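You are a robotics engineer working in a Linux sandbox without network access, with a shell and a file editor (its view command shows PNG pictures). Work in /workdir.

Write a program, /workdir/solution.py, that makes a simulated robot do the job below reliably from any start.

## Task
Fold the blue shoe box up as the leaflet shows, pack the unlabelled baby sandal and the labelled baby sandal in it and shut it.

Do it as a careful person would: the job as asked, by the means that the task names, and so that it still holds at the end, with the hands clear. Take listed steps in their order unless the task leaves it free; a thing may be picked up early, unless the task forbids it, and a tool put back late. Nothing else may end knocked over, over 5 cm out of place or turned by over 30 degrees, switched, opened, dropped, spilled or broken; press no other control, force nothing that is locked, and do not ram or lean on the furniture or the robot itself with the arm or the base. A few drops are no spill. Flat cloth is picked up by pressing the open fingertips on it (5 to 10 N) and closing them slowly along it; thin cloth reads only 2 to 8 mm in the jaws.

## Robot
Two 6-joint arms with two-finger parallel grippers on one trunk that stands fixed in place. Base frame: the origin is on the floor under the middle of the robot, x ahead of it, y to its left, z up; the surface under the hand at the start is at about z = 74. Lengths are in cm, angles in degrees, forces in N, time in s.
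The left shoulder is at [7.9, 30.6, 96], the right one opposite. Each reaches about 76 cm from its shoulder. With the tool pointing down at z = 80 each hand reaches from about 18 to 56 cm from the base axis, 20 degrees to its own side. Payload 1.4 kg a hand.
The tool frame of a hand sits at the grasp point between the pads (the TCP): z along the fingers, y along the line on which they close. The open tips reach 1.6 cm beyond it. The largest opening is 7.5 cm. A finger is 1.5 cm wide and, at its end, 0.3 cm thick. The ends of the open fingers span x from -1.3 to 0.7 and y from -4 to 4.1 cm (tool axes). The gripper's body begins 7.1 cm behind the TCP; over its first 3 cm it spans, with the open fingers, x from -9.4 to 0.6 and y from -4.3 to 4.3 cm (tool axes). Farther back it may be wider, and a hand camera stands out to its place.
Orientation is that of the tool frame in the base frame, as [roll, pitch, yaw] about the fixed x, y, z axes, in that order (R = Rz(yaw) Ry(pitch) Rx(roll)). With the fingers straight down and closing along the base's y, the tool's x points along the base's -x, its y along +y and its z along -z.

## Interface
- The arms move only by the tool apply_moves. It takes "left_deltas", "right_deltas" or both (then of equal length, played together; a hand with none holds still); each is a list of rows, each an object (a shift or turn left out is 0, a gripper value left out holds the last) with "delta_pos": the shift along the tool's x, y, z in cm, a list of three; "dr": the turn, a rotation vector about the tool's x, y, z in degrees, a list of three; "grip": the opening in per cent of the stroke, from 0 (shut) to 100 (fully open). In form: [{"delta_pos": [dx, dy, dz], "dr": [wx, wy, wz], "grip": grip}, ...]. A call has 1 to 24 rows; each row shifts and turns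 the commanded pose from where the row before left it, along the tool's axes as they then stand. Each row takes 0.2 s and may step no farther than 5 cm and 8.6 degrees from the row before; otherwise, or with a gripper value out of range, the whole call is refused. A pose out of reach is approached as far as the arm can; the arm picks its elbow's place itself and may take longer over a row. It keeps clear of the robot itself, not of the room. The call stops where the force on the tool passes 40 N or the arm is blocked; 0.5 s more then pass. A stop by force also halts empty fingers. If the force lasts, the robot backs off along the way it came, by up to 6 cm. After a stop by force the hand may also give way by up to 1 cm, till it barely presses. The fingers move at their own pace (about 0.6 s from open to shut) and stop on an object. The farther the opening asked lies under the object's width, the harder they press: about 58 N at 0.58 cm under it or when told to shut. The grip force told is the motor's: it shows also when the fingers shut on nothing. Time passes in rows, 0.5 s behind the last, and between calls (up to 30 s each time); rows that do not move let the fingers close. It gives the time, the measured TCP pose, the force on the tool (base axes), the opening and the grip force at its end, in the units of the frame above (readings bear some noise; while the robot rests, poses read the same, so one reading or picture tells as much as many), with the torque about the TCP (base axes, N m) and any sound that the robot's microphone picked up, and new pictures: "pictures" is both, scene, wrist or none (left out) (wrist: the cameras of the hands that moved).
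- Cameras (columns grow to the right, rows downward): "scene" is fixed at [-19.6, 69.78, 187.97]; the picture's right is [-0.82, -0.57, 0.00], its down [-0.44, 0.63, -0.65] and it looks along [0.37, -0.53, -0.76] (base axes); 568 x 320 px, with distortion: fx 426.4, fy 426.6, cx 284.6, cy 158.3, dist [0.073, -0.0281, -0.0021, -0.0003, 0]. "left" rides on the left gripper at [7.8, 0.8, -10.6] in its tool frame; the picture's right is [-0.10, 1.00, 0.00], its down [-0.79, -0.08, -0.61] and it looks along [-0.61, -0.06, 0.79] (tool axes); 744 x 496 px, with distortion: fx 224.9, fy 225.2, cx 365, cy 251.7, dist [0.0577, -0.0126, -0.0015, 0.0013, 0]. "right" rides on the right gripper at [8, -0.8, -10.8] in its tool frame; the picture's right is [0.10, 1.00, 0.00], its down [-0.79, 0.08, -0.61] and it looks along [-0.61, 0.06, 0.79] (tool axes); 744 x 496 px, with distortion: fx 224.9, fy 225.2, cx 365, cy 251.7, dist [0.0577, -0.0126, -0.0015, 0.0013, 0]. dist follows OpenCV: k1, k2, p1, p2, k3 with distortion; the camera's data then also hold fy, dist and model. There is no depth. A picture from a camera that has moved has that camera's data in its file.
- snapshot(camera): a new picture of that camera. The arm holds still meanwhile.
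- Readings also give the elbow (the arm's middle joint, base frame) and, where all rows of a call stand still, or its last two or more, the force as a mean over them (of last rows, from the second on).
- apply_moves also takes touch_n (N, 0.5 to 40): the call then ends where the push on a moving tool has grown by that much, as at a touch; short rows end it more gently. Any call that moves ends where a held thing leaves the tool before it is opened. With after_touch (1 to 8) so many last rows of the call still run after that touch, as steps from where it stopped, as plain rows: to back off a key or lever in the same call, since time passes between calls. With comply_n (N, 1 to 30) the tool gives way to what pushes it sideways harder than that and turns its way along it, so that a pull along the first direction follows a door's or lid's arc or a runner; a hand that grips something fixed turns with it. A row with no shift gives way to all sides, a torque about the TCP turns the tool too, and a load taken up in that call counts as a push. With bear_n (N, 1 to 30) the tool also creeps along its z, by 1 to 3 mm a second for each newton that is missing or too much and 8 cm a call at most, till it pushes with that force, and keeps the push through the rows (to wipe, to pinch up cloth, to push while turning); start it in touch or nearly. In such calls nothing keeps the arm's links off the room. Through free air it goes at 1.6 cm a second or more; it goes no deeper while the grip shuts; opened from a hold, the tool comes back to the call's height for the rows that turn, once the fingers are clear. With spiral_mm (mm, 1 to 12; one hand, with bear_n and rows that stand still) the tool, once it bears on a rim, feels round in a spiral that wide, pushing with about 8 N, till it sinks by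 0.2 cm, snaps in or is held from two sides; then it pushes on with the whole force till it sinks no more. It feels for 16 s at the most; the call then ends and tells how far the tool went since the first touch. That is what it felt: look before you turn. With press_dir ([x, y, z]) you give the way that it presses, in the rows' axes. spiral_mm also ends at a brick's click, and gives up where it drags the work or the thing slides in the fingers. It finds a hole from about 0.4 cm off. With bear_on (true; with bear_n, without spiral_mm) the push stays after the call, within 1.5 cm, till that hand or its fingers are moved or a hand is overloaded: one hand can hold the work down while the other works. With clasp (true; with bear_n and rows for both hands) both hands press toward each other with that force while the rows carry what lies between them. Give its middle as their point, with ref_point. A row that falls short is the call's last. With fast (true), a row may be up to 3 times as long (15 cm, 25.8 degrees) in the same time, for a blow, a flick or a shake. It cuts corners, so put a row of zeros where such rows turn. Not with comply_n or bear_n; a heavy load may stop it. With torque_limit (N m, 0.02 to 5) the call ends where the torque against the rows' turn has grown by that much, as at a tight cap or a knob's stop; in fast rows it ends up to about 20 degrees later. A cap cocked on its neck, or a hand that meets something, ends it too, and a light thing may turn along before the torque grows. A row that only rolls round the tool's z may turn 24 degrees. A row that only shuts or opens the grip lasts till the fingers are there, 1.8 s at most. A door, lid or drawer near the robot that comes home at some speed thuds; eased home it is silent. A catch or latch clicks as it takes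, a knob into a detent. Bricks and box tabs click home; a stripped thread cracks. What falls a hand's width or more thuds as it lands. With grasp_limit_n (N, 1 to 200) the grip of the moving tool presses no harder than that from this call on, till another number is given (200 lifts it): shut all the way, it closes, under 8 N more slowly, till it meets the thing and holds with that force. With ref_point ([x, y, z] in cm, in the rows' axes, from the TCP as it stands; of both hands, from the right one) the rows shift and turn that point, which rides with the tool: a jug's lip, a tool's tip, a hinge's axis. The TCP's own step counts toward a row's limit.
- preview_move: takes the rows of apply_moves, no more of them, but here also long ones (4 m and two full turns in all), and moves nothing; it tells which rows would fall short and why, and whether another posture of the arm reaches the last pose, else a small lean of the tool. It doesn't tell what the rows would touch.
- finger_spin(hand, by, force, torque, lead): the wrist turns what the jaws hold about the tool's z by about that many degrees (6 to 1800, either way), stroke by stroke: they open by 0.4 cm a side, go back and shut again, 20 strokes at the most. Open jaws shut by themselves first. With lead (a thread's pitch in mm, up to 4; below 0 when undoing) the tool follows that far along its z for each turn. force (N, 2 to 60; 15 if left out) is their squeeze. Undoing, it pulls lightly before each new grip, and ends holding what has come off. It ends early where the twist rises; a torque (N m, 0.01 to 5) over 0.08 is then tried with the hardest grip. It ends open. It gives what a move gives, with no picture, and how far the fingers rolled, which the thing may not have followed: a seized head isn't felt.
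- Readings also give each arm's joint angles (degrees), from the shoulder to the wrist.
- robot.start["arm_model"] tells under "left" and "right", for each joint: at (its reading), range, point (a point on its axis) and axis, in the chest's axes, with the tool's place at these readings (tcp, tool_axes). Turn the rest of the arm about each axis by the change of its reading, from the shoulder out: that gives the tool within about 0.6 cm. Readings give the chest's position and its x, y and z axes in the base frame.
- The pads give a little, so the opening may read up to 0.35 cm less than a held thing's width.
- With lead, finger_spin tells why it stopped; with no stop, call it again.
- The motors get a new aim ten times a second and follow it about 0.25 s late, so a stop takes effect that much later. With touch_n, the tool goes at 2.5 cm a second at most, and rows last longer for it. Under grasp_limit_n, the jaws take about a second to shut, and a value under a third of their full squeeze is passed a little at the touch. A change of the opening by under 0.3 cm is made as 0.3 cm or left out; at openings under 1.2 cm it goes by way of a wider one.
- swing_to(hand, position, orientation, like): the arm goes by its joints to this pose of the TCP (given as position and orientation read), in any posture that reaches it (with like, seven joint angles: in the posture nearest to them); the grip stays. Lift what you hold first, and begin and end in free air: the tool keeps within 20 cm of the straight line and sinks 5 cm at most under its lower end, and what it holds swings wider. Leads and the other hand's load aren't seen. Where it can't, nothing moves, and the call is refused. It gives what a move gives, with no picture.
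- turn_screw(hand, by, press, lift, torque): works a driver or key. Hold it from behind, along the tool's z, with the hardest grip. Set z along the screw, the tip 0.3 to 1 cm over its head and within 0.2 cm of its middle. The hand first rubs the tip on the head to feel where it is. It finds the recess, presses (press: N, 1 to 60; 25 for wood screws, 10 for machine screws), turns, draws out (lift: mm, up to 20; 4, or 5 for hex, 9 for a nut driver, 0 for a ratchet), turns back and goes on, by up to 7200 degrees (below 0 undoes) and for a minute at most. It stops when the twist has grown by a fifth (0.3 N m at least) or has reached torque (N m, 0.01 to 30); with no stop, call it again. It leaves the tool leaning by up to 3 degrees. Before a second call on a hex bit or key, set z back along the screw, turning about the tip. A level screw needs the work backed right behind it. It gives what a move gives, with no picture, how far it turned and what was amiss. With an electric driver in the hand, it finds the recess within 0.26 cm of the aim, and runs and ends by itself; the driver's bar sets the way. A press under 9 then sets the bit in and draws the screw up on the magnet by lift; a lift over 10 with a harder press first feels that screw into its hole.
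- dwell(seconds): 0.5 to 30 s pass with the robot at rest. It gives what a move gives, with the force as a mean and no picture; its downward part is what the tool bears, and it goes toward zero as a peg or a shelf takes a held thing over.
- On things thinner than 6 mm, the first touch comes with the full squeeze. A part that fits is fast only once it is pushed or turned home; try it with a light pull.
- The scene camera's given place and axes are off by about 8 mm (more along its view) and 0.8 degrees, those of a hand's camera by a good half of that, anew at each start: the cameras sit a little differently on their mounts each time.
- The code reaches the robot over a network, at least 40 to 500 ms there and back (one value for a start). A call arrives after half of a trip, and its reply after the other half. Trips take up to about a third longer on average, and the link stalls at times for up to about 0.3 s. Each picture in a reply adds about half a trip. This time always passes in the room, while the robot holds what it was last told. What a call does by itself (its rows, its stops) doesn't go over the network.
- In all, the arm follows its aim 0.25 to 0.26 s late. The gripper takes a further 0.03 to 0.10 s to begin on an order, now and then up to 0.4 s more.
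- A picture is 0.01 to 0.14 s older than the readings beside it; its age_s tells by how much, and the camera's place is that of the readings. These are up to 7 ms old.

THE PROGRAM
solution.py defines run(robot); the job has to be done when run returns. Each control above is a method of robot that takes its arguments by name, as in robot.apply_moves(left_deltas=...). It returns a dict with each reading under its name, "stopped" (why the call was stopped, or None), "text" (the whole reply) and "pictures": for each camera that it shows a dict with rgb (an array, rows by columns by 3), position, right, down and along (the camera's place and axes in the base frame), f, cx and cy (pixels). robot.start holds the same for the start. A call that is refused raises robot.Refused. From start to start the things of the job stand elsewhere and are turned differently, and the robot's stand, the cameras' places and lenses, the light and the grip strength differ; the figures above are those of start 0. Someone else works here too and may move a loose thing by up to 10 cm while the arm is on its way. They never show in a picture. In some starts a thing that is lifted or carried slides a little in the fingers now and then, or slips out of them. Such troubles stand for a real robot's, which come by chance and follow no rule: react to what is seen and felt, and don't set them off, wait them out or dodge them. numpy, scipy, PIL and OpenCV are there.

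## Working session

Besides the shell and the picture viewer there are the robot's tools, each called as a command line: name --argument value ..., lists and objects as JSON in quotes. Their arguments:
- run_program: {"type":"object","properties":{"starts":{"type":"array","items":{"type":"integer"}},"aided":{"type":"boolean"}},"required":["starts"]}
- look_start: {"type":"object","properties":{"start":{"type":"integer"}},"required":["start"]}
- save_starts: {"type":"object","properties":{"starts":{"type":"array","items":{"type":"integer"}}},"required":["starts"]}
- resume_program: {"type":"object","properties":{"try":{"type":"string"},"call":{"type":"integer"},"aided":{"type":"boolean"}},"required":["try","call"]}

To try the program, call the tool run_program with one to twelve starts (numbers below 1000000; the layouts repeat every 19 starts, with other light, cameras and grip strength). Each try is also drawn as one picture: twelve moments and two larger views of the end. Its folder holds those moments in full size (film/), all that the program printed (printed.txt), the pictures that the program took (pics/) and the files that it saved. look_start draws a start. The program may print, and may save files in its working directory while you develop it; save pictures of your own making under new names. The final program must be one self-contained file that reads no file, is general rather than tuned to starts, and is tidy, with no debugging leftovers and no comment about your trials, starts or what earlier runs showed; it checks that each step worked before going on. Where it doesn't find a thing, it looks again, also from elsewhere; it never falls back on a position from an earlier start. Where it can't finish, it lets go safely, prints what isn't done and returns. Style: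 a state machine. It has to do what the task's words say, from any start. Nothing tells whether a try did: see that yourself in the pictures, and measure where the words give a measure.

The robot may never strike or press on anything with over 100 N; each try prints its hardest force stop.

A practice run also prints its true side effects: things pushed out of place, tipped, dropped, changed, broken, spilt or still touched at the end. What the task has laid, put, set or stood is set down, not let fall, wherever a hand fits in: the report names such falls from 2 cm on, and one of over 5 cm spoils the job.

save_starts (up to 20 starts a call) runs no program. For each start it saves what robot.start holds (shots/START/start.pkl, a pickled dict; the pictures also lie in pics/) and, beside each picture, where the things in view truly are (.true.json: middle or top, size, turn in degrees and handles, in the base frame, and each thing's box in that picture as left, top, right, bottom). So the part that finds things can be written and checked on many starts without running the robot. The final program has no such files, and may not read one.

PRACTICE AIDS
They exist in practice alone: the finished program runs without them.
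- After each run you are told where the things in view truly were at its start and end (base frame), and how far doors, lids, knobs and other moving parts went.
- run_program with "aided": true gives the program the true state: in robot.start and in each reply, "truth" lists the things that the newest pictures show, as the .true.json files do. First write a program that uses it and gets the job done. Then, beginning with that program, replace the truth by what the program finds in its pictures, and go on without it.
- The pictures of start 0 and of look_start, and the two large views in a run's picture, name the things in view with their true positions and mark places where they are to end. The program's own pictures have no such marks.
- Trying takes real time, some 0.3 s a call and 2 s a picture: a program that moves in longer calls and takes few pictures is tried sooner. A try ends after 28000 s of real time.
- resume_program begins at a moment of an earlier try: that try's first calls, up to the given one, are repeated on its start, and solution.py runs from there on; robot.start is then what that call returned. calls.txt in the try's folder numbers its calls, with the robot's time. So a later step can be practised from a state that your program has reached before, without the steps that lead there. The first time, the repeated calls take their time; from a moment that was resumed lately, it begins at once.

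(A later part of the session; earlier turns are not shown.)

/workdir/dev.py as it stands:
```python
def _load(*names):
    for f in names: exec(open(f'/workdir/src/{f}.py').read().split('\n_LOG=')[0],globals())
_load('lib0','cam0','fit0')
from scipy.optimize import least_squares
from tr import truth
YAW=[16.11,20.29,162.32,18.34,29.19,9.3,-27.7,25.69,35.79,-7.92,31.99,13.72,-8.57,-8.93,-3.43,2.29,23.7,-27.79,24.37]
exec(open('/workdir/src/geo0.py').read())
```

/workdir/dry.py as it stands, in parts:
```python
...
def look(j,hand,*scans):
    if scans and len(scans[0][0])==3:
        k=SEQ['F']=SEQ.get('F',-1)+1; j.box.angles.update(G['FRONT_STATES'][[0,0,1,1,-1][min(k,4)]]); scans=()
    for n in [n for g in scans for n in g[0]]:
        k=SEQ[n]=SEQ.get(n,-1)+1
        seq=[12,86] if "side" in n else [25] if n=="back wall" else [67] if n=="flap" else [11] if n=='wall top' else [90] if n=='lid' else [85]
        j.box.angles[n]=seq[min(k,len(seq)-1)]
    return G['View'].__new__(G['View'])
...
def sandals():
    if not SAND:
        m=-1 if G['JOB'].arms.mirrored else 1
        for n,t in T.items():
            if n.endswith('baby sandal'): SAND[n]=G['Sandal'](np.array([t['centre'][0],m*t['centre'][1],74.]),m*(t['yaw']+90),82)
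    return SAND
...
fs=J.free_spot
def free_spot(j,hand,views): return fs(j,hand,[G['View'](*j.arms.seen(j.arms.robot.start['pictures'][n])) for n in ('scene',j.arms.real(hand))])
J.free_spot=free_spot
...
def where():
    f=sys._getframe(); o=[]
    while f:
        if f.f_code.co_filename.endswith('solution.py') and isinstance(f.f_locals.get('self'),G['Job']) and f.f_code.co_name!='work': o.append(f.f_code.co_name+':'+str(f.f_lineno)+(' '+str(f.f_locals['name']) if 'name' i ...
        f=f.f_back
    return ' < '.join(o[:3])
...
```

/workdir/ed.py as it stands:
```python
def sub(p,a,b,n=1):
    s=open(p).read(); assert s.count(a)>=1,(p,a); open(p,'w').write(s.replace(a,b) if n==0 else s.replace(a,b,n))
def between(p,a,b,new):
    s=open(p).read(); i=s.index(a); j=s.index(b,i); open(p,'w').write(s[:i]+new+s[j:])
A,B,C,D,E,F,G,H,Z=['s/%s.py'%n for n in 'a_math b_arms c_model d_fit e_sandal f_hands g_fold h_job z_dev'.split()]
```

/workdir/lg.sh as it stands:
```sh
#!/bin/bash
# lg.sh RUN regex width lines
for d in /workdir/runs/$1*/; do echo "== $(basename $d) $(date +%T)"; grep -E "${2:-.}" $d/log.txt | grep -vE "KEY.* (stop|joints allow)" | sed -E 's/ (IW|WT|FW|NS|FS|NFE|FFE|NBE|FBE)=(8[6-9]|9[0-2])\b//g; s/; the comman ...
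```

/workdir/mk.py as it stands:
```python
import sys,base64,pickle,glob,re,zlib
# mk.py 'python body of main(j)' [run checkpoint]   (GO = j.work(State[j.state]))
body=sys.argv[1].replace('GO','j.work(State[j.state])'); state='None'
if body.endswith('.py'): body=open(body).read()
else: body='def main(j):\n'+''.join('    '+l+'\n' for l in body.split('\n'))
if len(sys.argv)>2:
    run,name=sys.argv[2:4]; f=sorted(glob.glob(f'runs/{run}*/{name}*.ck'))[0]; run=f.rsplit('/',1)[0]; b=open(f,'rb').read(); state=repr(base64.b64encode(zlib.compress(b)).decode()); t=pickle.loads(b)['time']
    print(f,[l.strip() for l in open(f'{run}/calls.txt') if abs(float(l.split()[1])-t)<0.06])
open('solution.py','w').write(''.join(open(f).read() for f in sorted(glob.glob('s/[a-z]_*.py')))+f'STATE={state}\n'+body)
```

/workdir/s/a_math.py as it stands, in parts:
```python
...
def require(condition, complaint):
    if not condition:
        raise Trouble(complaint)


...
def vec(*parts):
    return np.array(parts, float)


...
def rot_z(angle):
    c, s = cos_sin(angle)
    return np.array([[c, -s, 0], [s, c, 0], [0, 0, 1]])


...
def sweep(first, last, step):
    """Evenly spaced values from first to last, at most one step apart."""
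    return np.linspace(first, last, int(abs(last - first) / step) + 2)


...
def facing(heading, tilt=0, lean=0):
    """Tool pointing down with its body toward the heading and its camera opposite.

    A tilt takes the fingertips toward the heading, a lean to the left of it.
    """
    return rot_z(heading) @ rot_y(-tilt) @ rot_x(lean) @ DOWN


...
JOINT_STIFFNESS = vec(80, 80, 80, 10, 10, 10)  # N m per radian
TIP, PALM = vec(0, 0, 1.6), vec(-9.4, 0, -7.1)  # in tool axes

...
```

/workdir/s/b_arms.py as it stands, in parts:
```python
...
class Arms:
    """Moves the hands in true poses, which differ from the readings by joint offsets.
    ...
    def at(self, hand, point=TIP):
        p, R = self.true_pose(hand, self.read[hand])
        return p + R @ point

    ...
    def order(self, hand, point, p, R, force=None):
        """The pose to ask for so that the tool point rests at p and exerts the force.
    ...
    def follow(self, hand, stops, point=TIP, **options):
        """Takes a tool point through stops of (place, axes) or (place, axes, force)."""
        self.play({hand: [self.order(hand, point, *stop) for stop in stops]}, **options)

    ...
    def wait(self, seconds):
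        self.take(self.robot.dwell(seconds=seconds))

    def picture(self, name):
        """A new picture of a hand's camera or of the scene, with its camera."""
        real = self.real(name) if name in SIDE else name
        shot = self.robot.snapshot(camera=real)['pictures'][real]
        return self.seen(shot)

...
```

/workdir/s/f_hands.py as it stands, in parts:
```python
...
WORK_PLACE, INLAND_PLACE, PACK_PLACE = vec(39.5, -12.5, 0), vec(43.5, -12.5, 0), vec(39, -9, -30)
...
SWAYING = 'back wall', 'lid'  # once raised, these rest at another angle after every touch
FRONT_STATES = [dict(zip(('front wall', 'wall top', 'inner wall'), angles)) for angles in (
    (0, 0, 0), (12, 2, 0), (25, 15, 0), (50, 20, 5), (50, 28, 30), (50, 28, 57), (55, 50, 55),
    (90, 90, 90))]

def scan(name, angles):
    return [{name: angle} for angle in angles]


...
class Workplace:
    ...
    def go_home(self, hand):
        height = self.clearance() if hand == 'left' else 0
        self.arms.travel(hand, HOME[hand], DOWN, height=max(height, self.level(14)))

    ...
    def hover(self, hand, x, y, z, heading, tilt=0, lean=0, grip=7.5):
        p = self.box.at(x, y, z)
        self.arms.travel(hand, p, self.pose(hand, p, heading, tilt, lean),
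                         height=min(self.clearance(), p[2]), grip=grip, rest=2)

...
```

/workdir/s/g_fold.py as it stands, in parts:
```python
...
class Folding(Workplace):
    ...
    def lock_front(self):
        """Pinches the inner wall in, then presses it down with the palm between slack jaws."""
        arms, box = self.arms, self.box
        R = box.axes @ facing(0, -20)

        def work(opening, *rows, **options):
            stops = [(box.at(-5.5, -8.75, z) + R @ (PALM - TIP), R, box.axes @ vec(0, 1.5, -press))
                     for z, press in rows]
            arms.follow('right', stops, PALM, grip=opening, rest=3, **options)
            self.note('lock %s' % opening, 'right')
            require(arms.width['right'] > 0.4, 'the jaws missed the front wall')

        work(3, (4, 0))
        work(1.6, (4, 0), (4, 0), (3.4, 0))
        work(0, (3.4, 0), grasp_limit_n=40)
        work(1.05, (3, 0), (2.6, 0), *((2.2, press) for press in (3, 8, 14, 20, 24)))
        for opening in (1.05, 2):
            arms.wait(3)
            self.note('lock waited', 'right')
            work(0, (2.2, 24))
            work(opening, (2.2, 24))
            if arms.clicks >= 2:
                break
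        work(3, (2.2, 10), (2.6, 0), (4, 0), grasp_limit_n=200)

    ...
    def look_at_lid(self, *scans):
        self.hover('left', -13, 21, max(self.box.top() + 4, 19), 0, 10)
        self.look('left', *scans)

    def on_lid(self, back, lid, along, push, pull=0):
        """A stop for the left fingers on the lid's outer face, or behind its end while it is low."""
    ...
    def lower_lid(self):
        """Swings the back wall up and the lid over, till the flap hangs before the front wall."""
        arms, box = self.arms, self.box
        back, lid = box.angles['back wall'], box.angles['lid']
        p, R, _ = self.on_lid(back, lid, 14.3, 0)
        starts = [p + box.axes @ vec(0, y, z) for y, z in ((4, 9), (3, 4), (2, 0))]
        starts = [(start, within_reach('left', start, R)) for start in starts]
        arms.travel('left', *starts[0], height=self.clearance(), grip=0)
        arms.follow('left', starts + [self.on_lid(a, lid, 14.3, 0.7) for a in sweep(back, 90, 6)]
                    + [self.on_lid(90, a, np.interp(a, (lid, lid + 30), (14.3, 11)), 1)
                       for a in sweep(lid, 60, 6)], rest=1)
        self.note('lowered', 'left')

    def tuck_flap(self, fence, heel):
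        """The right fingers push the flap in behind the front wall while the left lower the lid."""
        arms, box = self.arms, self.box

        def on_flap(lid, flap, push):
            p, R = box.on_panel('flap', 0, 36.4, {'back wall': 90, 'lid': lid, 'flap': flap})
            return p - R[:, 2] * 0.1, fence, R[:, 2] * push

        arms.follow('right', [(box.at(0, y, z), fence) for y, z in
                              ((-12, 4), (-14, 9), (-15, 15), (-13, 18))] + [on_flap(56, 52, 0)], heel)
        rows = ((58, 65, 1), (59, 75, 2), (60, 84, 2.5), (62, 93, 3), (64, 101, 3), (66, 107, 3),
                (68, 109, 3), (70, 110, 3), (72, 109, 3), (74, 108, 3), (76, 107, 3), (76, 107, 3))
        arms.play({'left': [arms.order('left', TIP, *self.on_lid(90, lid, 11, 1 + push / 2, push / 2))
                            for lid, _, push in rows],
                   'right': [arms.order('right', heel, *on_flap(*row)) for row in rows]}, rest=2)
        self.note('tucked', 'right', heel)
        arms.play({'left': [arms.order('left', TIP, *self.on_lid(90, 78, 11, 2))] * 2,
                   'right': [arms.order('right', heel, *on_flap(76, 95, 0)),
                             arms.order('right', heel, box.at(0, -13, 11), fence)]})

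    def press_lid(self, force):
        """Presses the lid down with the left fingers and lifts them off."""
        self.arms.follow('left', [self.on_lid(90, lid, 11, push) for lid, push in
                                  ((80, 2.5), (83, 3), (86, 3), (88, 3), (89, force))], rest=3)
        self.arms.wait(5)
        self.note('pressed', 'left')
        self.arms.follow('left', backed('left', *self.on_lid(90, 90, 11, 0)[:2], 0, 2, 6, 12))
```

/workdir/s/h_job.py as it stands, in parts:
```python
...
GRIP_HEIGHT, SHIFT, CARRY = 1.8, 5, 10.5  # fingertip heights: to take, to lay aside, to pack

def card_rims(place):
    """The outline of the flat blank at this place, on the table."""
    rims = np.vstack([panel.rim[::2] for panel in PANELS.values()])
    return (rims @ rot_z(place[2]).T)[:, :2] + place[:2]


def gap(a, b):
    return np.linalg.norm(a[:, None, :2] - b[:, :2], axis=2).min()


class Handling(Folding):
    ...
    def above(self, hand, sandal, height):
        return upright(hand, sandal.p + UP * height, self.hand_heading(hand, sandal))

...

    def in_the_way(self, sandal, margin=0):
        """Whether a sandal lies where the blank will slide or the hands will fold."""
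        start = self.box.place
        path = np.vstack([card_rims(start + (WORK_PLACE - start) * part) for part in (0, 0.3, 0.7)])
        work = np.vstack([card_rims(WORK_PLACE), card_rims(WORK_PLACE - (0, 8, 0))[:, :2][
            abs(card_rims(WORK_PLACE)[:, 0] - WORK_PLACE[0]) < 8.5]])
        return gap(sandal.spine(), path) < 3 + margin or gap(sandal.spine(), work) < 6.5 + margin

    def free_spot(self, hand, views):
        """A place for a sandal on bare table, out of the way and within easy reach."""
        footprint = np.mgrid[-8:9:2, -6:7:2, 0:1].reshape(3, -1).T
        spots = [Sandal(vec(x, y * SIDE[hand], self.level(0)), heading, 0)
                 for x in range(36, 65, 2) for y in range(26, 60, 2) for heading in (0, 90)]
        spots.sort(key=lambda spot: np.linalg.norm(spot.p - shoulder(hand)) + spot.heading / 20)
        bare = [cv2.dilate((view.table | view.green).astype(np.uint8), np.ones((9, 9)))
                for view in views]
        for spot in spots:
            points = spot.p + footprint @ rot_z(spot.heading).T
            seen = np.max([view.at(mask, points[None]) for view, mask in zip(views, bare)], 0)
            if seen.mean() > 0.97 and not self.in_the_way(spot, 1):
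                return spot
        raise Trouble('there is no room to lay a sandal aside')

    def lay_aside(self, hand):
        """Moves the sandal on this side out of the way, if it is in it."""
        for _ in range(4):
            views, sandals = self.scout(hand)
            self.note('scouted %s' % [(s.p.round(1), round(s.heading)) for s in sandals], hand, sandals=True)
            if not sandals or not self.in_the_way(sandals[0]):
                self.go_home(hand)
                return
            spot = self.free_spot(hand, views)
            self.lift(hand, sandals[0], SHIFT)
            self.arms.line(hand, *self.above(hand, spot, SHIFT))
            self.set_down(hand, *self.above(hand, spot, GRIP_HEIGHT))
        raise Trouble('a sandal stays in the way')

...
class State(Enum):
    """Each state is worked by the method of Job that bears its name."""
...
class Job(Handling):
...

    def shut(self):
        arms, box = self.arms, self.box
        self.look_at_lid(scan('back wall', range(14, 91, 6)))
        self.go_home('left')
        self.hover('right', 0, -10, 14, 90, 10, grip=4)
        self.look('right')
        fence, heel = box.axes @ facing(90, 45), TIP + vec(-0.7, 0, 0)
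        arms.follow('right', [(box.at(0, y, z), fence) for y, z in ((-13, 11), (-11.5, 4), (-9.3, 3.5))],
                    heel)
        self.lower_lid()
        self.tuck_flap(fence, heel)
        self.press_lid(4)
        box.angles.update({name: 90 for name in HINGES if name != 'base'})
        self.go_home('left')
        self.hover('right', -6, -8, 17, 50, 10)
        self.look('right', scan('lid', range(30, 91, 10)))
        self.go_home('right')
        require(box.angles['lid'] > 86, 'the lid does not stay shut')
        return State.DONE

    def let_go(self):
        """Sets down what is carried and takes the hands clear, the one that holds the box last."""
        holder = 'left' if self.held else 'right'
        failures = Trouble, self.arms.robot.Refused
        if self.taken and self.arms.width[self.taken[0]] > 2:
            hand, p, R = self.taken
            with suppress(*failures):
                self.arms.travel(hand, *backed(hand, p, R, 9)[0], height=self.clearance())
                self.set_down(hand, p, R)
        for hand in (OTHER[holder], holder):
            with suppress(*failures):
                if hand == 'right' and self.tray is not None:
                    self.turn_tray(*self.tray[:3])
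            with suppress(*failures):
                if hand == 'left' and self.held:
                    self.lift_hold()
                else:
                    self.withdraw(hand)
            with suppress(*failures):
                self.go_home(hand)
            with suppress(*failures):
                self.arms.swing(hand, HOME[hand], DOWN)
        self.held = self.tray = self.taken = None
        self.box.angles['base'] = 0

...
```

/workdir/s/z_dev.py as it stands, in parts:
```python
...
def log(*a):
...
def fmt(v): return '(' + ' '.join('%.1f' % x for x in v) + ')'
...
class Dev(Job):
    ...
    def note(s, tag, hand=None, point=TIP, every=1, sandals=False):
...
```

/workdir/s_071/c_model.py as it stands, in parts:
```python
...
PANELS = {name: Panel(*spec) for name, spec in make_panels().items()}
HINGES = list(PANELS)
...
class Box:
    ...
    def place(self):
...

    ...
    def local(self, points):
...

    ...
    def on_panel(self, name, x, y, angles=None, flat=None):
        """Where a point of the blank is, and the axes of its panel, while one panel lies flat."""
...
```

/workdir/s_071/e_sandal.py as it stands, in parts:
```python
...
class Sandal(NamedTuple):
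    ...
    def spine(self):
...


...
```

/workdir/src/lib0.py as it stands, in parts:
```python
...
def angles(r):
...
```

```bash
cd /workdir && cat > e1.py <<'EOF'
from ed import *
between(H,"    def in_the_way(self, sandal, margin=0):","    def free_spot(",'''    def in_the_way(self, hand, sandal, margin=0):
        """Whether a sandal lies where the blank slides, the hands fold or the lid will stand."""
        start = self.box.place
        path = np.vstack([card_rims(start + (WORK_PLACE - start) * part) for part in (0, 0.3, 0.7)])
        work = np.vstack([card_rims(WORK_PLACE), card_rims(WORK_PLACE - (0, 8, 0), FRONT_PANELS)])
        if gap(sandal.spine(), path) < 3 + margin or gap(sandal.spine(), work) < 6.5 + margin:
            return True
        p, R = self.above(hand, sandal, GRIP_HEIGHT)
        return gap(p - np.outer((0, 9, 18), R[:, 2]), card_rims(PACK_PLACE, ['lid'])) < 8.5 + margin

''')
between(H,"def card_rims(place):","def gap(",'''def card_rims(place, names=HINGES):
    """The outlines of panels of the flat blank at this place, on the table."""
    rims = np.vstack([PANELS[name].rim[::2] for name in names])
    return (rims @ rot_z(place[2]).T)[:, :2] + place[:2]


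''')
sub(H,"self.in_the_way(spot, 1)","self.in_the_way(hand, spot, 1)")
sub(H,"self.in_the_way(sandals[0])","self.in_the_way(hand, sandals[0])")
sub(F,"""FRONT_STATES = [dict(zip(('front wall', 'wall top', 'inner wall'), angles)) for angles in (
    (0, 0, 0), (12, 2, 0), (25, 15, 0), (50, 20, 5), (50, 28, 30), (50, 28, 57), (55, 50, 55),
    (90, 90, 90))]""","""FRONT_PANELS = 'front wall', 'wall top', 'inner wall'
FRONT_STATES = [dict(zip(FRONT_PANELS, angles)) for angles in (
    (0, 0, 0), (12, 2, 0), (25, 15, 0), (50, 20, 5), (50, 28, 30), (50, 28, 57), (55, 50, 55),
    (90, 90, 90))]""")
EOF
python3 e1.py && python3 mk.py 'j.limit=1; j.until="BACK"; j.arms.clicks=0
for _ in range(3):
    if j.arms.clicks<2: j.lock_front()' 077_start2 rolled13; cat dry.py | head -60; sed -n 120,176p s/c_model.py
```

```text
runs/077_start2/rolled13.ck ['359 787.9 s apply_moves']
import sys,os,pickle,numpy as np,base64,warnings
from scipy.spatial.transform import Rotation as Rot
warnings.simplefilter('ignore')
os.makedirs('/tmp/dry',exist_ok=True); src=open('/workdir/solution.py').read(); os.chdir('/tmp/dry')
G={}; exec(compile(src,'/workdir/solution.py','exec'),G); st=int(sys.argv[1]) if len(sys.argv)>1 else 15
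LIM=float(sys.argv[2]) if len(sys.argv)>2 else 1.5
sys.path.insert(0,'/workdir'); from tr import truth
import dev as D
SEQ={}; G['DRY']=True; J=G['Dev']; T=truth(st)
class FakeFit: good=True; score=1
def look(j,hand,*scans):
    if scans and len(scans[0][0])==3:
        k=SEQ['F']=SEQ.get('F',-1)+1; j.box.angles.update(G['FRONT_STATES'][[0,0,1,1,-1][min(k,4)]]); scans=()
    for n in [n for g in scans for n in g[0]]:
        k=SEQ[n]=SEQ.get(n,-1)+1
        seq=[12,86] if "side" in n else [25] if n=="back wall" else [67] if n=="flap" else [11] if n=='wall top' else [90] if n=='lid' else [85]
        j.box.angles[n]=seq[min(k,len(seq)-1)]
    return G['View'].__new__(G['View'])
J.look=look; J.seen=lambda *a:None
def fit(j,*a,**k): f=FakeFit(); f.angles=j.box.angles; return f
J.fit=fit
def adopt(j,*a):
    if not SEQ.get('found'): SEQ['found']=1; j.box.put(j.true_box()[:3])
J.adopt=adopt if not G.get('STATE') else lambda *a:None
G['best_places']=lambda *a:[(1,(0,0,0))]
C=G['Calibration']; C.add_view=lambda *a:None; C.solve=lambda s:True
SAND={}
def sandals():
    if not SAND:
        m=-1 if G['JOB'].arms.mirrored else 1
        for n,t in T.items():
            if n.endswith('baby sandal'): SAND[n]=G['Sandal'](np.array([t['centre'][0],m*t['centre'][1],74.]),m*(t['yaw']+90),82)
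    return SAND
G['see_sandals']=lambda v,z:list(sandals().values())
sd=J.set_down
def set_down(j,hand,p,R):
    n=min(sandals(),key=lambda n:np.linalg.norm(SAND[n].p-j.taken[1])); SAND[n]=G['Sandal'](np.r_[p[:2],74],G['bearing'](-R[:,0]),82); print('   set down',n,p.round(1)); sd(j,hand,p,R)
J.set_down=set_down
def contents(j):
    j.hover('right',0,0,15,90); return [s for s in sandals().values() if max(abs(j.box.local(s.p)))<9]
J.contents=contents
fs=J.free_spot
def free_spot(j,hand,views): return fs(j,hand,[G['View'](*j.arms.seen(j.arms.robot.start['pictures'][n])) for n in ('scene',j.arms.real(hand))])
J.free_spot=free_spot
A=G['Arms']; order=A.order
class Pose(tuple): pass
def noforce(s,hand,point,p,R,force=None):
    o=Pose(order(s,hand,point,p,R,force*np.array([1,1,0]) if os.environ.get('SLIP') and force is not None else None))
    o.forced=order(s,hand,point,p,R,force); return o
A.order=noforce
from scipy.spatial import cKDTree
def linkgap(a,b):
    cut=lambda S:(S[0][S[1]>=9],S[1][S[1]>=9])
    return min(D.gap(cut(a),b),D.gap(a,cut(b)))
play=A.play; LAST={}
def checked(s,paths,**k):
    w=(9,); b=99
    for goals in list(zip(*paths.values()))[::-2][::-1]:
        for h,g in zip(paths,goals): LAST[h]=getattr(g,'forced',g)
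        S={h:D.arm_skin(h,*LAST.get(h,s.sent[h]),s.width[h]) for h in ('left','right')}; w=min(w,linkgap(*S.values()))
    return ~np.any([other.covers(panel.rim + 0.1 * panel.rim_normals) for other in joined], 0)


CUT_RIMS = {name: cut_rim(name) for name in PANELS}


def panel_frames(angles):
    """The pose of each panel in the box frame."""
    frames = {}
    for name, panel in PANELS.items():
        p, R = frames.get(panel.parent, ON_TABLE)
        turn = from_rotvec(panel.axis * angles[name])
        frames[name] = p + R @ (panel.hinge - turn @ panel.hinge), R @ turn
    return frames


def carries(hinge, name):
    return name is not None and (name == hinge or carries(hinge, PANELS[name].parent))


def card_spots(angles):
    """Points spread over all the card, in the box frame."""
    return np.vstack([p + PANELS[name].spots @ R.T for name, (p, R) in panel_frames(angles).items()])


class Box:
    """Where the box stands and how far each hinge is folded."""

    def __init__(self, x, y, yaw, table):
        self.origin, self.yaw = vec(x, y, table), yaw
        self.angles = dict.fromkeys(HINGES, 0.0)

    @property
    def axes(self):
        return rot_z(self.yaw)

    def at(self, *place):
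        return self.origin + self.axes @ np.ravel(place)

    @property
    def place(self):
        return np.r_[self.origin[:2], self.yaw]

    def put(self, place):
        *self.origin[:2], self.yaw = place

    def local(self, points):
        return (points - self.origin) @ self.axes

    def top(self):
        return card_spots(self.angles)[:, 2].max()

    def on_panel(self, name, x, y, angles=None, flat=None):
        """Where a point of the blank is, and the axes of its panel, while one panel lies flat."""
        frames = panel_frames({**self.angles, **(angles or {})})
        (p, R), (p0, R0) = frames[name], frames.get(flat, ON_TABLE)
        return self.at(R0.T @ (p + R @ vec(x, y, 0) - p0) + UP * CARD / 2), self.axes @ R0.T @ R
```

resume_program --try "077_start2" --call 359 --aided true

```text
start 2: the program ran to its end; ended at 804 s after 8 calls; force stops 0; side effects: bx box is still touched; picture: runs/078_start2/film.png
truly, at the start (base frame, cm): blue shoe box middle [51.6, -4.5, 74.1], turned 162.0 degrees; unlabelled baby sandal middle [55.6, 26.7, 76.6], turned 70.0 degrees; blue shoe box inside top [51.6, -4.7, 74.2], turned 162.0 degrees; labelled baby sandal middle [35.8, -53.9, 76.6], turned -31.0 degrees; folded child t-shirt middle [45.1, 55.8, 79.1], turned -90.0 degrees; folded child t-shirt middle [45.3, 56.5, 77.1], turned -89.0 degrees; folded child t-shirt middle [44.1, 55.9, 75.0], turned -91.0 degrees; blue shoe box lid flap middle [40.7, -38.7, 74.1], turned to 0.0 degrees (shut 90.0, open 0.0); blue shoe box right lid wing middle [33.7, -24.8, 74.1], turned to 0.0 degrees (shut 90.0, open 0.0); blue shoe box lid middle [44.2, -27.7, 74.1], turned to -0.0 degrees (shut 90.0, open 0.0); blue shoe box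 right front ear middle [43.8, 10.3, 74.1], turned to -0.0 degrees (shut 90.0, open 0.0); blue shoe box left lid wing middle [54.4, -31.4, 74.1], turned to -0.0 degrees (shut 90.0, open 0.0); top drawer cabinet drawer middle [-15.0, -70.1, 87.2], slid to 0.0 (shut 0.0, open 37.5)
truly, at the end (base frame, cm): blue shoe box middle [36.5, 12.7, 74.1], turned -177.0 degrees; unlabelled baby sandal middle [62.9, 33.9, 76.6], turned 84.0 degrees; blue shoe box inside top [36.5, 12.6, 74.2], turned -177.0 degrees; labelled baby sandal middle [35.8, -53.9, 76.6], turned -31.0 degrees; blue shoe box right front ear middle [30.3, 21.2, 77.5], turned to 89.6 degrees (shut 90.0, open 0.0); blue shoe box wall top middle [36.1, 21.5, 80.8], turned to 90.6 degrees (shut 90.0, open 0.0); blue shoe box inner wall middle [36.1, 21.2, 77.5], turned to 88.8 degrees (shut 90.0, open 0.0); blue shoe box front wall middle [36.0, 21.8, 77.5], turned to 89.6 degrees (shut 90.0, open 0.0); blue shoe box right back ear middle [31.2, 3.5, 77.5], turned to 86.3 degrees (shut 90.0, open 0.0); blue shoe box back wall middle [37.0, 0.3, 74.1], turned to 0.1 degrees (shut 90.0, open 0.0); blue shoe box left back ear middle [42.6, 4.1, 77.5], turned to 88.3 degrees (shut 90.0, open 0.0); blue shoe box right side middle [27.8, 12.3, 77.5], turned to 89.3 degrees (shut 90.0, open 0.0); blue shoe box left front ear middle [41.8, 21.7, 77.5], turned to 89.6 degrees (shut 90.0, open 0.0); blue shoe box left side middle [45.1, 13.1, 77.5], turned to 89.3 degrees (shut 90.0, open 0.0); blue shoe box lid middle [37.6, -11.6, 74.1], turned to -0.1 degrees (shut 90.0, open 0.0); blue shoe box right lid wing middle [26.8, -12.5, 74.2], turned to 0.9 degrees (shut 90.0, open 0.0)
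truly, parts that move: blue shoe box lid flap turns from 90 (shut) to 0 (open) degrees: 0 at the start, 0 to 1.2 on the way, 0.1 at the end; blue shoe box right lid wing turns from 90 (shut) to 0 (open) degrees: 0 at the start, 0 to 5.7 on the way, 0.9 at the end; blue shoe box lid turns from 90 (shut) to 0 (open) degrees: -0 at the start, -0.4 to 6.6 on the way, -0.1 at the end; blue shoe box right front ear turns from 90 (shut) to 0 (open) degrees: -0 at the start, -46.2 to 146.9 on the way, 89.6 at the end; blue shoe box left lid wing turns from 90 (shut) to 0 (open) degrees: -0 at the start, -0 to 3 on the way, 1 at the end; top drawer cabinet drawer slides from 0 (shut) to 375 (open) mm: 0 at the start, 0 to 0 on the way, 0 at the end; blue shoe box inner wall turns from 90 (shut) to 0 (open) degrees: 0 at the start, 0 to 110.5 on the way, 88.8 at the end; blue shoe box wall top turns from 90 (shut) to 0 (open) degrees: -0 at the start, -0 to 90.7 on the way, 90.6 at the end
```

```bash
cd /workdir && ./lg.sh 078 '.' 150 45; python3 mk.py 'j.limit=1; j.until="BACK"; j.arms.clicks=0
for _ in range(3):
    if j.arms.clicks<2: j.lock_front()' 077_start6 rolled11
```

```text
== 078_start2 10:26:13
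## lock 3 789.7 r (-4.7 -7.9 3.7) lag (-0.7 -0.4 0.3) w 3.0 (36.5 -12.7 -3.0 0.0) IW=80 WT=68
## lock 1.6 791.7 r (-4.8 -8.4 3.6) lag (-0.6 0.1 -0.3) w 1.64 (36.5 -12.7 -3.0 0.0) IW=94 WT=73
## lock 0 793.2 r (-4.8 -8.7 3.7) lag (-0.6 0.4 -0.3) w 0.7 (36.5 -12.7 -3.0 0.0) IW=110 WT=70
!! KEY 795.8 heard click, click lock_front:1338
## lock 1.05 795.8 r (-5.7 -8.8 2.2) lag (-3.5 -0.4 -3.1) w 1.06 (36.5 -12.7 -3.0 0.0)
## lock waited 799.4 r (-5.7 -8.8 2.1) lag (-3.5 -0.4 -3.1) w 1.06 (36.5 -12.7 -3.0 0.0)
## lock 0 800.9 r (-5.7 -8.9 2.2) lag (-3.5 -0.3 -3.1) w 0.74 (36.5 -12.7 -3.0 0.0)
## lock 1.05 802.3 r (-5.7 -8.9 2.1) lag (-3.5 -0.3 -3.1) w 1.04 (36.5 -12.7 -3.0 0.0)
## lock 3 804.1 r (-5.7 -8.5 3.6) lag (0.3 0.2 0.4) w 3.04 (36.5 -12.7 -3.0 0.0)
END 804.1 8 calls 0 troubles
runs/077_start6/rolled11.ck ['251 656.4 s apply_moves']
```

```bash
cd /workdir && cat > e1.py <<'EOF'
from ed import *
sub(G,"""        for opening in (1.05, 2):
            arms.wait(3)
            self.note('lock waited', 'right')
            work(0, (2.2, 24))
            work(opening, (2.2, 24))
            if arms.clicks >= 2:
                break
""","""        for opening in (1.05, 2):
            if arms.clicks < 2:
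                arms.wait(3)
                work(0, (2.2, 24))
                work(opening, (2.2, 24))
""")
EOF
python3 e1.py; cat > x3.py <<'EOF'
def main(j):
    play = j.arms.play
    def slow(paths, **k):
        if len(paths) < 2 or len(paths['left']) < 5: return play(paths, **k)
        j.note('start R', 'right', TIP + vec(-0.7, 0, 0))
        for i in range(len(paths['left'])):
            play({h: paths[h][i:i + 1] for h in paths})
            j.note('row %d' % i, 'right', TIP + vec(-0.7, 0, 0)); log('      L', fmt(j.box.local(j.arms.at('left'))))
            if i in (0, 4): j.arms.picture('scene')
    j.arms.play = slow
    j.limit = 1
    j.work(State.SHUT)
EOF
python3 mk.py x3.py 077_start6 shut16
```

```text
runs/077_start6/shut16.ck ['389 1020.4 s apply_moves']
```

resume_program --try "077_start6" --call 389 --aided true

```text
start 6: the program ran to its end; ended at 1021 s after 0 calls; force stops 0; side effects: none; picture: runs/079_start6/film.png
truly, at the start (base frame, cm): blue shoe box middle [38.1, -13.6, 74.1], turned -28.0 degrees; unlabelled baby sandal middle [48.8, 32.5, 76.6], turned -41.0 degrees; blue shoe box inside top [38.2, -13.5, 74.2], turned -28.0 degrees; labelled baby sandal middle [43.8, -46.7, 76.6], turned -117.0 degrees; folded child t-shirt middle [40.1, 60.8, 79.1], turned -90.0 degrees; folded child t-shirt middle [40.3, 61.5, 77.1], turned -89.0 degrees; folded child t-shirt middle [39.1, 60.9, 75.0], turned -91.0 degrees; tape dispenser middle [-2.0, -73.0, 99.6], turned -160.0 degrees; blue shoe box inner wall middle [29.0, -30.9, 74.1], turned to -0.0 degrees (shut 90.0, open 0.0); blue shoe box left lid wing middle [40.0, 13.4, 74.1], turned to -0.0 degrees (shut 90.0, open 0.0); blue shoe box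 wall top middle [30.7, -27.8, 74.1], turned to -0.0 degrees (shut 90.0, open 0.0); blue shoe box front wall middle [32.4, -24.6, 74.1], turned to -0.0 degrees (shut 90.0, open 0.0); blue shoe box lid flap middle [54.8, 18.1, 74.1], turned to 0.0 degrees (shut 90.0, open 0.0); blue shoe box right front ear middle [43.2, -29.5, 74.1], turned to -0.0 degrees (shut 90.0, open 0.0); blue shoe box left front ear middle [22.1, -18.4, 74.1], turned to -0.0 degrees (shut 90.0, open 0.0); marker pen middle [-20.0, -65.0, 96.9], turned -70.0 degrees
truly, at the end (base frame, cm): blue shoe box middle [39.1, -9.8, 74.1], turned -31.0 degrees; unlabelled baby sandal middle [40.9, -5.7, 76.9], turned -120.0 degrees; blue shoe box inside top [39.2, -9.7, 74.2], turned -31.0 degrees; labelled baby sandal middle [37.2, -12.4, 76.9], turned -119.0 degrees; blue shoe box wall top middle [34.6, -17.4, 80.8], turned to 86.4 degrees (shut 90.0, open 0.0); blue shoe box inner wall middle [34.8, -17.1, 77.5], turned to 92.9 degrees (shut 90.0, open 0.0); blue shoe box left side middle [31.7, -5.4, 77.5], turned to 89.0 degrees (shut 90.0, open 0.0); blue shoe box front wall middle [34.5, -17.6, 77.5], turned to 89.6 degrees (shut 90.0, open 0.0); blue shoe box right side middle [46.6, -14.3, 77.5], turned to 89.6 degrees (shut 90.0, open 0.0); blue shoe box right front ear middle [39.5, -20.3, 77.5], turned to 89.6 degrees (shut 90.0, open 0.0); blue shoe box left back ear middle [38.8, 0.9, 77.5], turned to 85.3 degrees (shut 90.0, open 0.0); blue shoe box right back ear middle [48.7, -5.0, 77.5], turned to 84.9 degrees (shut 90.0, open 0.0); blue shoe box back wall middle [45.3, 0.5, 75.6], turned to 25.6 degrees (shut 90.0, open 0.0); blue shoe box left lid wing middle [43.4, 13.6, 83.1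], turned to 86.7 degrees (shut 90.0, open 0.0); blue shoe box right lid wing middle [57.8, 5.0, 83.1], turned to 86.6 degrees (shut 90.0, open 0.0); blue shoe box lid middle [50.9, 9.9, 80.5], turned to -1.4 degrees (shut 90.0, open 0.0)
truly, parts that move: blue shoe box inner wall turns from 90 (shut) to 0 (open) degrees: -0 at the start, -0 to 122.9 on the way, 92.9 at the end; blue shoe box left lid wing turns from 90 (shut) to 0 (open) degrees: -0 at the start, -0 to 145.8 on the way, 86.7 at the end; blue shoe box wall top turns from 90 (shut) to 0 (open) degrees: -0 at the start, -0 to 89.1 on the way, 86.4 at the end; blue shoe box front wall turns from 90 (shut) to 0 (open) degrees: -0 at the start, -1.3 to 92.1 on the way, 89.6 at the end; blue shoe box lid flap turns from 90 (shut) to 0 (open) degrees: 0 at the start, -6.9 to 119.2 on the way, 67.9 at the end; blue shoe box right front ear turns from 90 (shut) to 0 (open) degrees: -0 at the start, -27.7 to 139.3 on the way, 89.6 at the end; blue shoe box left front ear turns from 90 (shut) to 0 (open) degrees: -0 at the start, -9.2 to 146 on the way, 89.6 at the end; blue shoe box lid turns from 90 (shut) to 0 (open) degrees: -0 at the start, -2 to 10.8 on the way, -1.4 at the end
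```

```bash
cd /workdir && ./lg.sh 079 '.' 250 45; cat runs/079*/printed.txt | tail; tail -c 700 solution.py
```

```text
== 079_start6 10:52:46
CHECKPOINT shut17 1020.4 
!! EXC File "solution.py", line 1840, in work
    self.save(state, lost)
    ~~~~~~~~~^^^^^^^^^^^^^
  File "solution.py", line 1961, in save
    pickle.dump(dict(arms={k: v for k, v in s.arms.__dict__.items() if k not in ('robot', 'reply', 'read', 'width')}, cal=plain(c), box=s.box.__dict__, rest=rest, things=s.arms.robot.things, time=s.arms.robot.time, lost=lost), open(name + '.ck', 'wb'
    ~~~~~~~~~~~^^^^^^^^^^^^^^^^^^^^^^^^^^^^^^^^^^^^^^^^^^^^^^^^^^^^^^^^^^^^^^^^^^^^^^^^^^^^^^^^^^^^^^^^^^^^^^^^^^^^^^^^^^^^^^^^^^^^^^^^^^^^^^^^^^^^^^^^^^^^^^^^^^^^^^^^^^^^^^^^^^^^^^^^^^^^^^^^^^^^^^^^^^^^^^^^^^^^^^^^^^^^^^^^^^^^^^^^^^^^^^^^^^^^^^^^^^^
AttributeError: Can't get local object 'main.<locals>.slow'
u480ZJIc8zIktKxmbuJ/6KHOtAxcw11lLGb6y9vH0z+zs422UmHbKeg+T0ctZyYnoNxQCJRLO0QVPJv1s9p9EfvXCIoauG1vDnMQCY9j382kE0wt15s10jl+92ISx7YUlE22fYekhU41geP0IchQeDy8SmRrqM+d/AClm78s='
def main(j):
    play = j.arms.play
    def slow(paths, **k):
        if len(paths) < 2 or len(paths['left']) < 5: return play(paths, **k)
        j.note('start R', 'right', TIP + vec(-0.7, 0, 0))
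        for i in range(len(paths['left'])):
            play({h: paths[h][i:i + 1] for h in paths})
            j.note('row %d' % i, 'right', TIP + vec(-0.7, 0, 0)); log('      L', fmt(j.box.local(j.arms.at('left'))))
            if i in (0, 4): j.arms.picture('scene')
    j.arms.play = slow
    j.limit = 1
    j.work(State.SHUT)
```

```bash
cd /workdir && cat > x3.py <<'EOF'
def main(j):
    play = Arms.play
    def slow(a, paths, **k):
        if len(paths) < 2 or len(paths['left']) < 5: return play(a, paths, **k)
        j.note('start R', 'right', TIP + vec(-0.7, 0, 0))
        for i in range(len(paths['left'])):
            play(a, {h: paths[h][i:i + 1] for h in paths})
            j.note('row %d L%s' % (i, fmt(j.box.local(j.arms.at('left')))), 'right', TIP + vec(-0.7, 0, 0))
            if i in (0, 4): j.arms.picture('scene')
    Arms.play = slow
    j.limit = 1
    j.work(State.SHUT)
EOF
python3 mk.py x3.py 077_start6 shut16
```

```text
runs/077_start6/shut16.ck ['389 1020.4 s apply_moves']
```

resume_program --try "077_start6" --call 389 --aided true

```text
start 6: the program ran to its end; ended at 1083 s after 33 calls; force stops 0; side effects: none; picture: runs/080_start6/film.png
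truly, at the start (base frame, cm): blue shoe box middle [38.1, -13.6, 74.1], turned -28.0 degrees; unlabelled baby sandal middle [48.8, 32.5, 76.6], turned -41.0 degrees; blue shoe box inside top [38.2, -13.5, 74.2], turned -28.0 degrees; labelled baby sandal middle [43.8, -46.7, 76.6], turned -117.0 degrees; folded child t-shirt middle [40.1, 60.8, 79.1], turned -90.0 degrees; folded child t-shirt middle [40.3, 61.5, 77.1], turned -89.0 degrees; folded child t-shirt middle [39.1, 60.9, 75.0], turned -91.0 degrees; tape dispenser middle [-2.0, -73.0, 99.6], turned -160.0 degrees; blue shoe box inner wall middle [29.0, -30.9, 74.1], turned to -0.0 degrees (shut 90.0, open 0.0); blue shoe box left lid wing middle [40.0, 13.4, 74.1], turned to -0.0 degrees (shut 90.0, open 0.0); blue shoe box wall top middle [30.7, -27.8, 74.1], turned to -0.0 degrees (shut 90.0, open 0.0); blue shoe box front wall middle [32.4, -24.6, 74.1], turned to -0.0 degrees (shut 90.0, open 0.0); blue shoe box lid flap middle [54.8, 18.1, 74.1], turned to 0.0 degrees (shut 90.0, open 0.0); blue shoe box right front ear middle [43.2, -29.5, 74.1], turned to -0.0 degrees (shut 90.0, open 0.0); blue shoe box left front ear middle [22.1, -18.4, 74.1], turned to -0.0 degrees (shut 90.0, open 0.0); marker pen middle [-20.0, -65.0, 96.9], turned -70.0 degrees
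truly, at the end (base frame, cm): blue shoe box middle [38.7, -8.0, 74.1], turned -30.0 degrees; unlabelled baby sandal middle [40.4, -3.9, 76.9], turned -119.0 degrees; blue shoe box inside top [38.8, -7.9, 74.2], turned -30.0 degrees; labelled baby sandal middle [36.8, -10.9, 76.9], turned -118.0 degrees; folded child t-shirt middle [40.1, 60.8, 79.1], turned -90.0 degrees; blue shoe box wall top middle [34.3, -15.7, 80.8], turned to 86.0 degrees (shut 90.0, open 0.0); folded child t-shirt middle [40.3, 61.5, 77.1], turned -89.0 degrees; blue shoe box front wall middle [34.2, -15.9, 77.5], turned to 89.6 degrees (shut 90.0, open 0.0); blue shoe box inner wall middle [34.5, -15.4, 77.5], turned to 93.3 degrees (shut 90.0, open 0.0); folded child t-shirt middle [39.1, 60.9, 75.0], turned -91.0 degrees; blue shoe box left lid wing middle [36.6, 5.1, 87.7], turned to 86.9 degrees (shut 90.0, open 0.0); blue shoe box right side middle [46.2, -12.3, 77.5], turned to 89.4 degrees (shut 90.0, open 0.0); blue shoe box lid middle [45.2, 3.2, 87.5], turned to 49.5 degrees (shut 90.0, open 0.0); blue shoe box left side middle [31.2, -3.7, 77.5], turned to 89.2 degrees (shut 90.0, open 0.0); blue shoe box lid flap middle [43.6, 0.4, 97.3], turned to 58.2 degrees (shut 90.0, open 0.0); blue shoe box left back ear middle [38.2, 2.6, 77.5], turned to 87.1 degrees (shut 90.0, open 0.0)
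truly, parts that move: blue shoe box inner wall turns from 90 (shut) to 0 (open) degrees: -0 at the start, -0 to 93.3 on the way, 93.3 at the end; blue shoe box left lid wing turns from 90 (shut) to 0 (open) degrees: -0 at the start, -0 to 88.4 on the way, 86.9 at the end; blue shoe box wall top turns from 90 (shut) to 0 (open) degrees: -0 at the start, -0 to 86.4 on the way, 86 at the end; blue shoe box front wall turns from 90 (shut) to 0 (open) degrees: -0 at the start, -0 to 89.9 on the way, 89.6 at the end; blue shoe box lid flap turns from 90 (shut) to 0 (open) degrees: 0 at the start, 0 to 86.4 on the way, 58.2 at the end; blue shoe box right front ear turns from 90 (shut) to 0 (open) degrees: -0 at the start, -0 to -0 on the way, -0 at the end; blue shoe box left front ear turns from 90 (shut) to 0 (open) degrees: -0 at the start, -0 to -0 on the way, -0 at the end; blue shoe box left side turns from 90 (shut) to 0 (open) degrees: 89 at the start, 89 to 89.2 on the way, 89.2 at the end
shutting the lid: the lid does not stay shut
```

```bash
cd /workdir && ./lg.sh 080 '##|STOP|END|HALT' 170 45 | sed -E 's/ (IW|NW|FWi|FBE|NBE|WT)=[0-9]+//g'
```

```text
== 080_start6 10:56:40
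## lowered 1043.6 l (-4.5 1.4 13.4) lag (0.4 -1.9 -1.1) w 0.0 (38.7 -10.3 -29.0 0.0) FL=69 L=48 BW=90
## start R 1046.0 r (-0.1 -8.6 15.6) lag (0.1 0.1 -0.2) w 3.99 (38.2 -10.9 -28.0 0.0) FL=67 L=53 BW=90
## row 0 L(-4.8 0.0 11.8) 1047.2 r (-0.2 -8.6 14.2) lag (0.1 0.0 -0.2) w 3.99 (38.2 -10.9 -28.0 0.0) FL=68 L=59 BW=90
## row 1 L(-4.8 -0.4 11.4) 1048.9 r (-0.1 -8.4 13.4) lag (0 0.3 -0.2) w 3.99 (38.2 -10.9 -28.0 0.0) FL=72 L=62 BW=90
## row 2 L(-4.8 -0.4 11.0) 1050.0 r (-0.2 -8.3 12.7) lag (0.1 0.6 0.1) w 3.99 (38.2 -10.9 -28.0 0.0) FL=78 L=67 BW=89
## row 3 L(-4.9 -0.5 10.7) 1051.0 r (-0.2 -7.8 11.9) lag (0.2 0.8 0.3) w 3.99 (38.4 -10.6 -28.0 0.0) FL=83 L=72 BW=87
## row 4 L(-4.9 -0.5 10.4) 1052.1 r (-0.2 -7.5 11.2) lag (0.4 1.0 0.5) w 3.99 (38.5 -10.2 -27.0 0.0) FL=86 L=74 BW=87
## row 5 L(-4.9 -0.5 10.4) 1053.7 r (-0.1 -7.2 11.0) lag (0.3 1.1 0.3) w 3.99 (38.8 -9.8 -26.0 0.0) FL=86 L=75 BW=87
## row 6 L(-4.9 -0.5 10.3) 1054.8 r (-0.1 -7.1 10.9) lag (0.4 1.1 -0.2) w 3.99 (38.8 -9.8 -26.0 0.0) FL=85 L=75 BW=87
## row 7 L(-4.8 -0.3 10.3) 1055.9 r (0.1 -6.9 10.9) lag (0.3 0.9 -0.6) w 4.03 (39.0 -9.6 -26.0 0.0) FL=85 L=75 BW=87
## row 8 L(-4.8 -0.3 10.2) 1056.9 r (0.1 -6.8 10.9) lag (0.3 0.7 -1.1) w 4.03 (39.0 -9.6 -26.0 0.0) FL=85 L=75 BW=87
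## row 9 L(-4.8 -0.2 10.2) 1058.0 r (0.2 -6.8 10.8) lag (0.2 0.6 -1.6) w 4.03 (39.0 -9.5 -26.0 0.0) FL=85 L=75 BW=87
## row 10 L(-4.8 0.2 10.2) 1059.0 r (0.4 -6.3 10.8) lag (0.1 0.1 -2.2) w 4.03 (39.3 -9.1 -25.0 0.0) FL=85 L=75 BW=87
## row 11 L(-4.8 0.2 10.2) 1060.0 r (0.4 -6.3 10.8) lag (0.1 0.0 -2.2) w 4.03 (39.3 -9.1 -25.0 0.0) FL=85 L=75 BW=87
## tucked 1060.0 r (0.4 -6.3 10.8) lag (0.1 0.0 -2.2) w 4.03 (39.3 -9.1 -25.0 0.0) FL=85 L=75 BW=87
## pressed 1069.8 l (-4.9 -0.9 7.3) lag (0.6 -0.4 -1.7) w 0.0 (39.2 -9.1 -24.0 0.0) FL=25 L=88 BW=90
## TROUBLE SHUT: the lid does not stay shut 1082.0 (38.7 -8.0 -30.0 0.0) FL=58 L=50 BW=45
HALT 1082.0 FL=58 L=50 BW=45
```

```bash
cd /workdir && cat > e1.py <<'EOF'
from ed import *
between(G,"    def tuck_flap(self, fence, heel):","    def press_lid(",'''    def on_front_of(self, *places):
        """Stops for the right fingers, which point down at the front of the box."""
        return [(self.box.at(0, y, z), self.box.axes @ facing(90, 45)) for y, z in places]

    def tuck_flap(self):
        """The right fingers push the flap in behind the front wall while the left lower the lid."""
        arms, box = self.arms, self.box

        def on_flap(lid, flap, along, push=0, gap=0.1):
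            p, R = box.on_panel('flap', 0, 32.98 + along, {'back wall': 90, 'lid': lid, 'flap': flap})
            return p - R[:, 2] * gap, box.axes @ facing(90, 45), R[:, 2] * push

        arms.follow('right', self.on_front_of((-12, 4), (-15, 9), (-15, 13)), HEEL, rest=2)
        self.look('right', [{'lid': a, 'flap': box.angles['flap']} for a in (40, 48, 56)])
        lid, flap = box.angles['lid'], box.angles['flap']
        arms.follow('right', [on_flap(lid, flap, 9, gap=2), on_flap(lid, flap, 5.5, gap=3),
                              on_flap(lid, flap, 4.4, gap=1.5)], HEEL, rest=1)
        self.note('before', 'right', HEEL)
        arms.follow('right', [on_flap(lid + 5 * part, flap + (114 - flap) * part, 4.4, 2.5 * part)
                              for part in sweep(0, 1, 0.125)], HEEL, rest=1)
        self.note('folded', 'right', HEEL)
        rows = [(a, np.interp(a, (66, 76), (114, 107)), np.interp(a, (lid + 5, 70), (4.4, 3.4)), 2.5)
                for a in sweep(lid + 5, 76, 2)]
        arms.play({'left': [arms.order('left', TIP, *self.on_lid(90, max(row[0], 60), 11, 2.2, 1.2))
                            for row in rows],
                   'right': [arms.order('right', HEEL, *on_flap(*row)) for row in rows]}, rest=2)
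        self.note('tucked', 'right', HEEL)
        height = box.local(arms.at('right', HEEL))[2]
        arms.play({'left': [arms.order('left', TIP, *self.on_lid(90, 78, 11, 2))] * 2,
                   'right': [arms.order('right', HEEL, *stop)
                             for stop in [on_flap(76, 95, 3.4), *self.on_front_of((-13, 11))]]})
        return height < 10

''')
sub(G,"""                       for a in sweep(lid, 60, 6)], rest=1)
""","""                       for a in sweep(lid, 60, 6)], rest=1)
        box.angles.update({'back wall': 90, 'lid': 48})
""")
sub(A,"TIP, PALM = vec(0, 0, 1.6), vec(-9.4, 0, -7.1)  # in tool axes","TIP, HEEL, PALM = vec(0, 0, 1.6), vec(-0.7, 0, 1.6), vec(-9.4, 0, -7.1)  # in tool axes")
between(H,"    def shut(self):","    def let_go(",'''    def shut(self):
        arms, box = self.arms, self.box
        self.look_at_lid(scan('back wall', range(14, 91, 6)))
        self.go_home('left')
        self.hover('right', 0, -10, 14, 90, 10, grip=4)
        self.look('right')
        arms.follow('right', self.on_front_of((-13, 11), (-11.5, 4), (-9.3, 3.5)), HEEL)
        self.lower_lid()
        if self.tuck_flap():
            self.press_lid(4)
        box.angles.update({name: 90 for name in HINGES if name != 'base'})
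        self.go_home('left')
        self.hover('right', -6, -8, 17, 50, 10)
        self.look('right', scan('lid', range(30, 91, 10)))
        self.go_home('right')
        require(box.angles['lid'] > 86, 'the lid does not stay shut')
        return State.DONE

''')
EOF
python3 e1.py; cat > x3.py <<'EOF'
def main(j):
    play = Arms.play
    def slow(a, paths, **k):
        if 'right' not in paths or len(paths['right']) < 5 or 'tuck_flap' not in where(): return play(a, paths, **k)
        for i in range(len(paths['right'])):
            play(a, {h: paths[h][i:i + 1] for h in paths})
            j.note('row %d L%s' % (i, fmt(j.box.local(j.arms.at('left')))), 'right', HEEL)
    Arms.play = slow
    j.limit = 1
    j.work(State.SHUT)
EOF
python3 mk.py x3.py 077_start6 shut16; python3 dry.py 6 | tail -5
```

```text
runs/077_start6/shut16.ck ['389 1020.4 s apply_moves']
tuck_flap:1431 < shut:1812 | card 0.1 ('right', 'f1up') low z=75.1
tuck_flap:1431 < shut:1812 | card 0.5 ('right', 'f1up') low z=76.0
tuck_flap:1431 < shut:1812 | card 1.0 ('right', 'f2up')
The sandals are packed and the box is shut.
dry ok 38 calls 59 s
```

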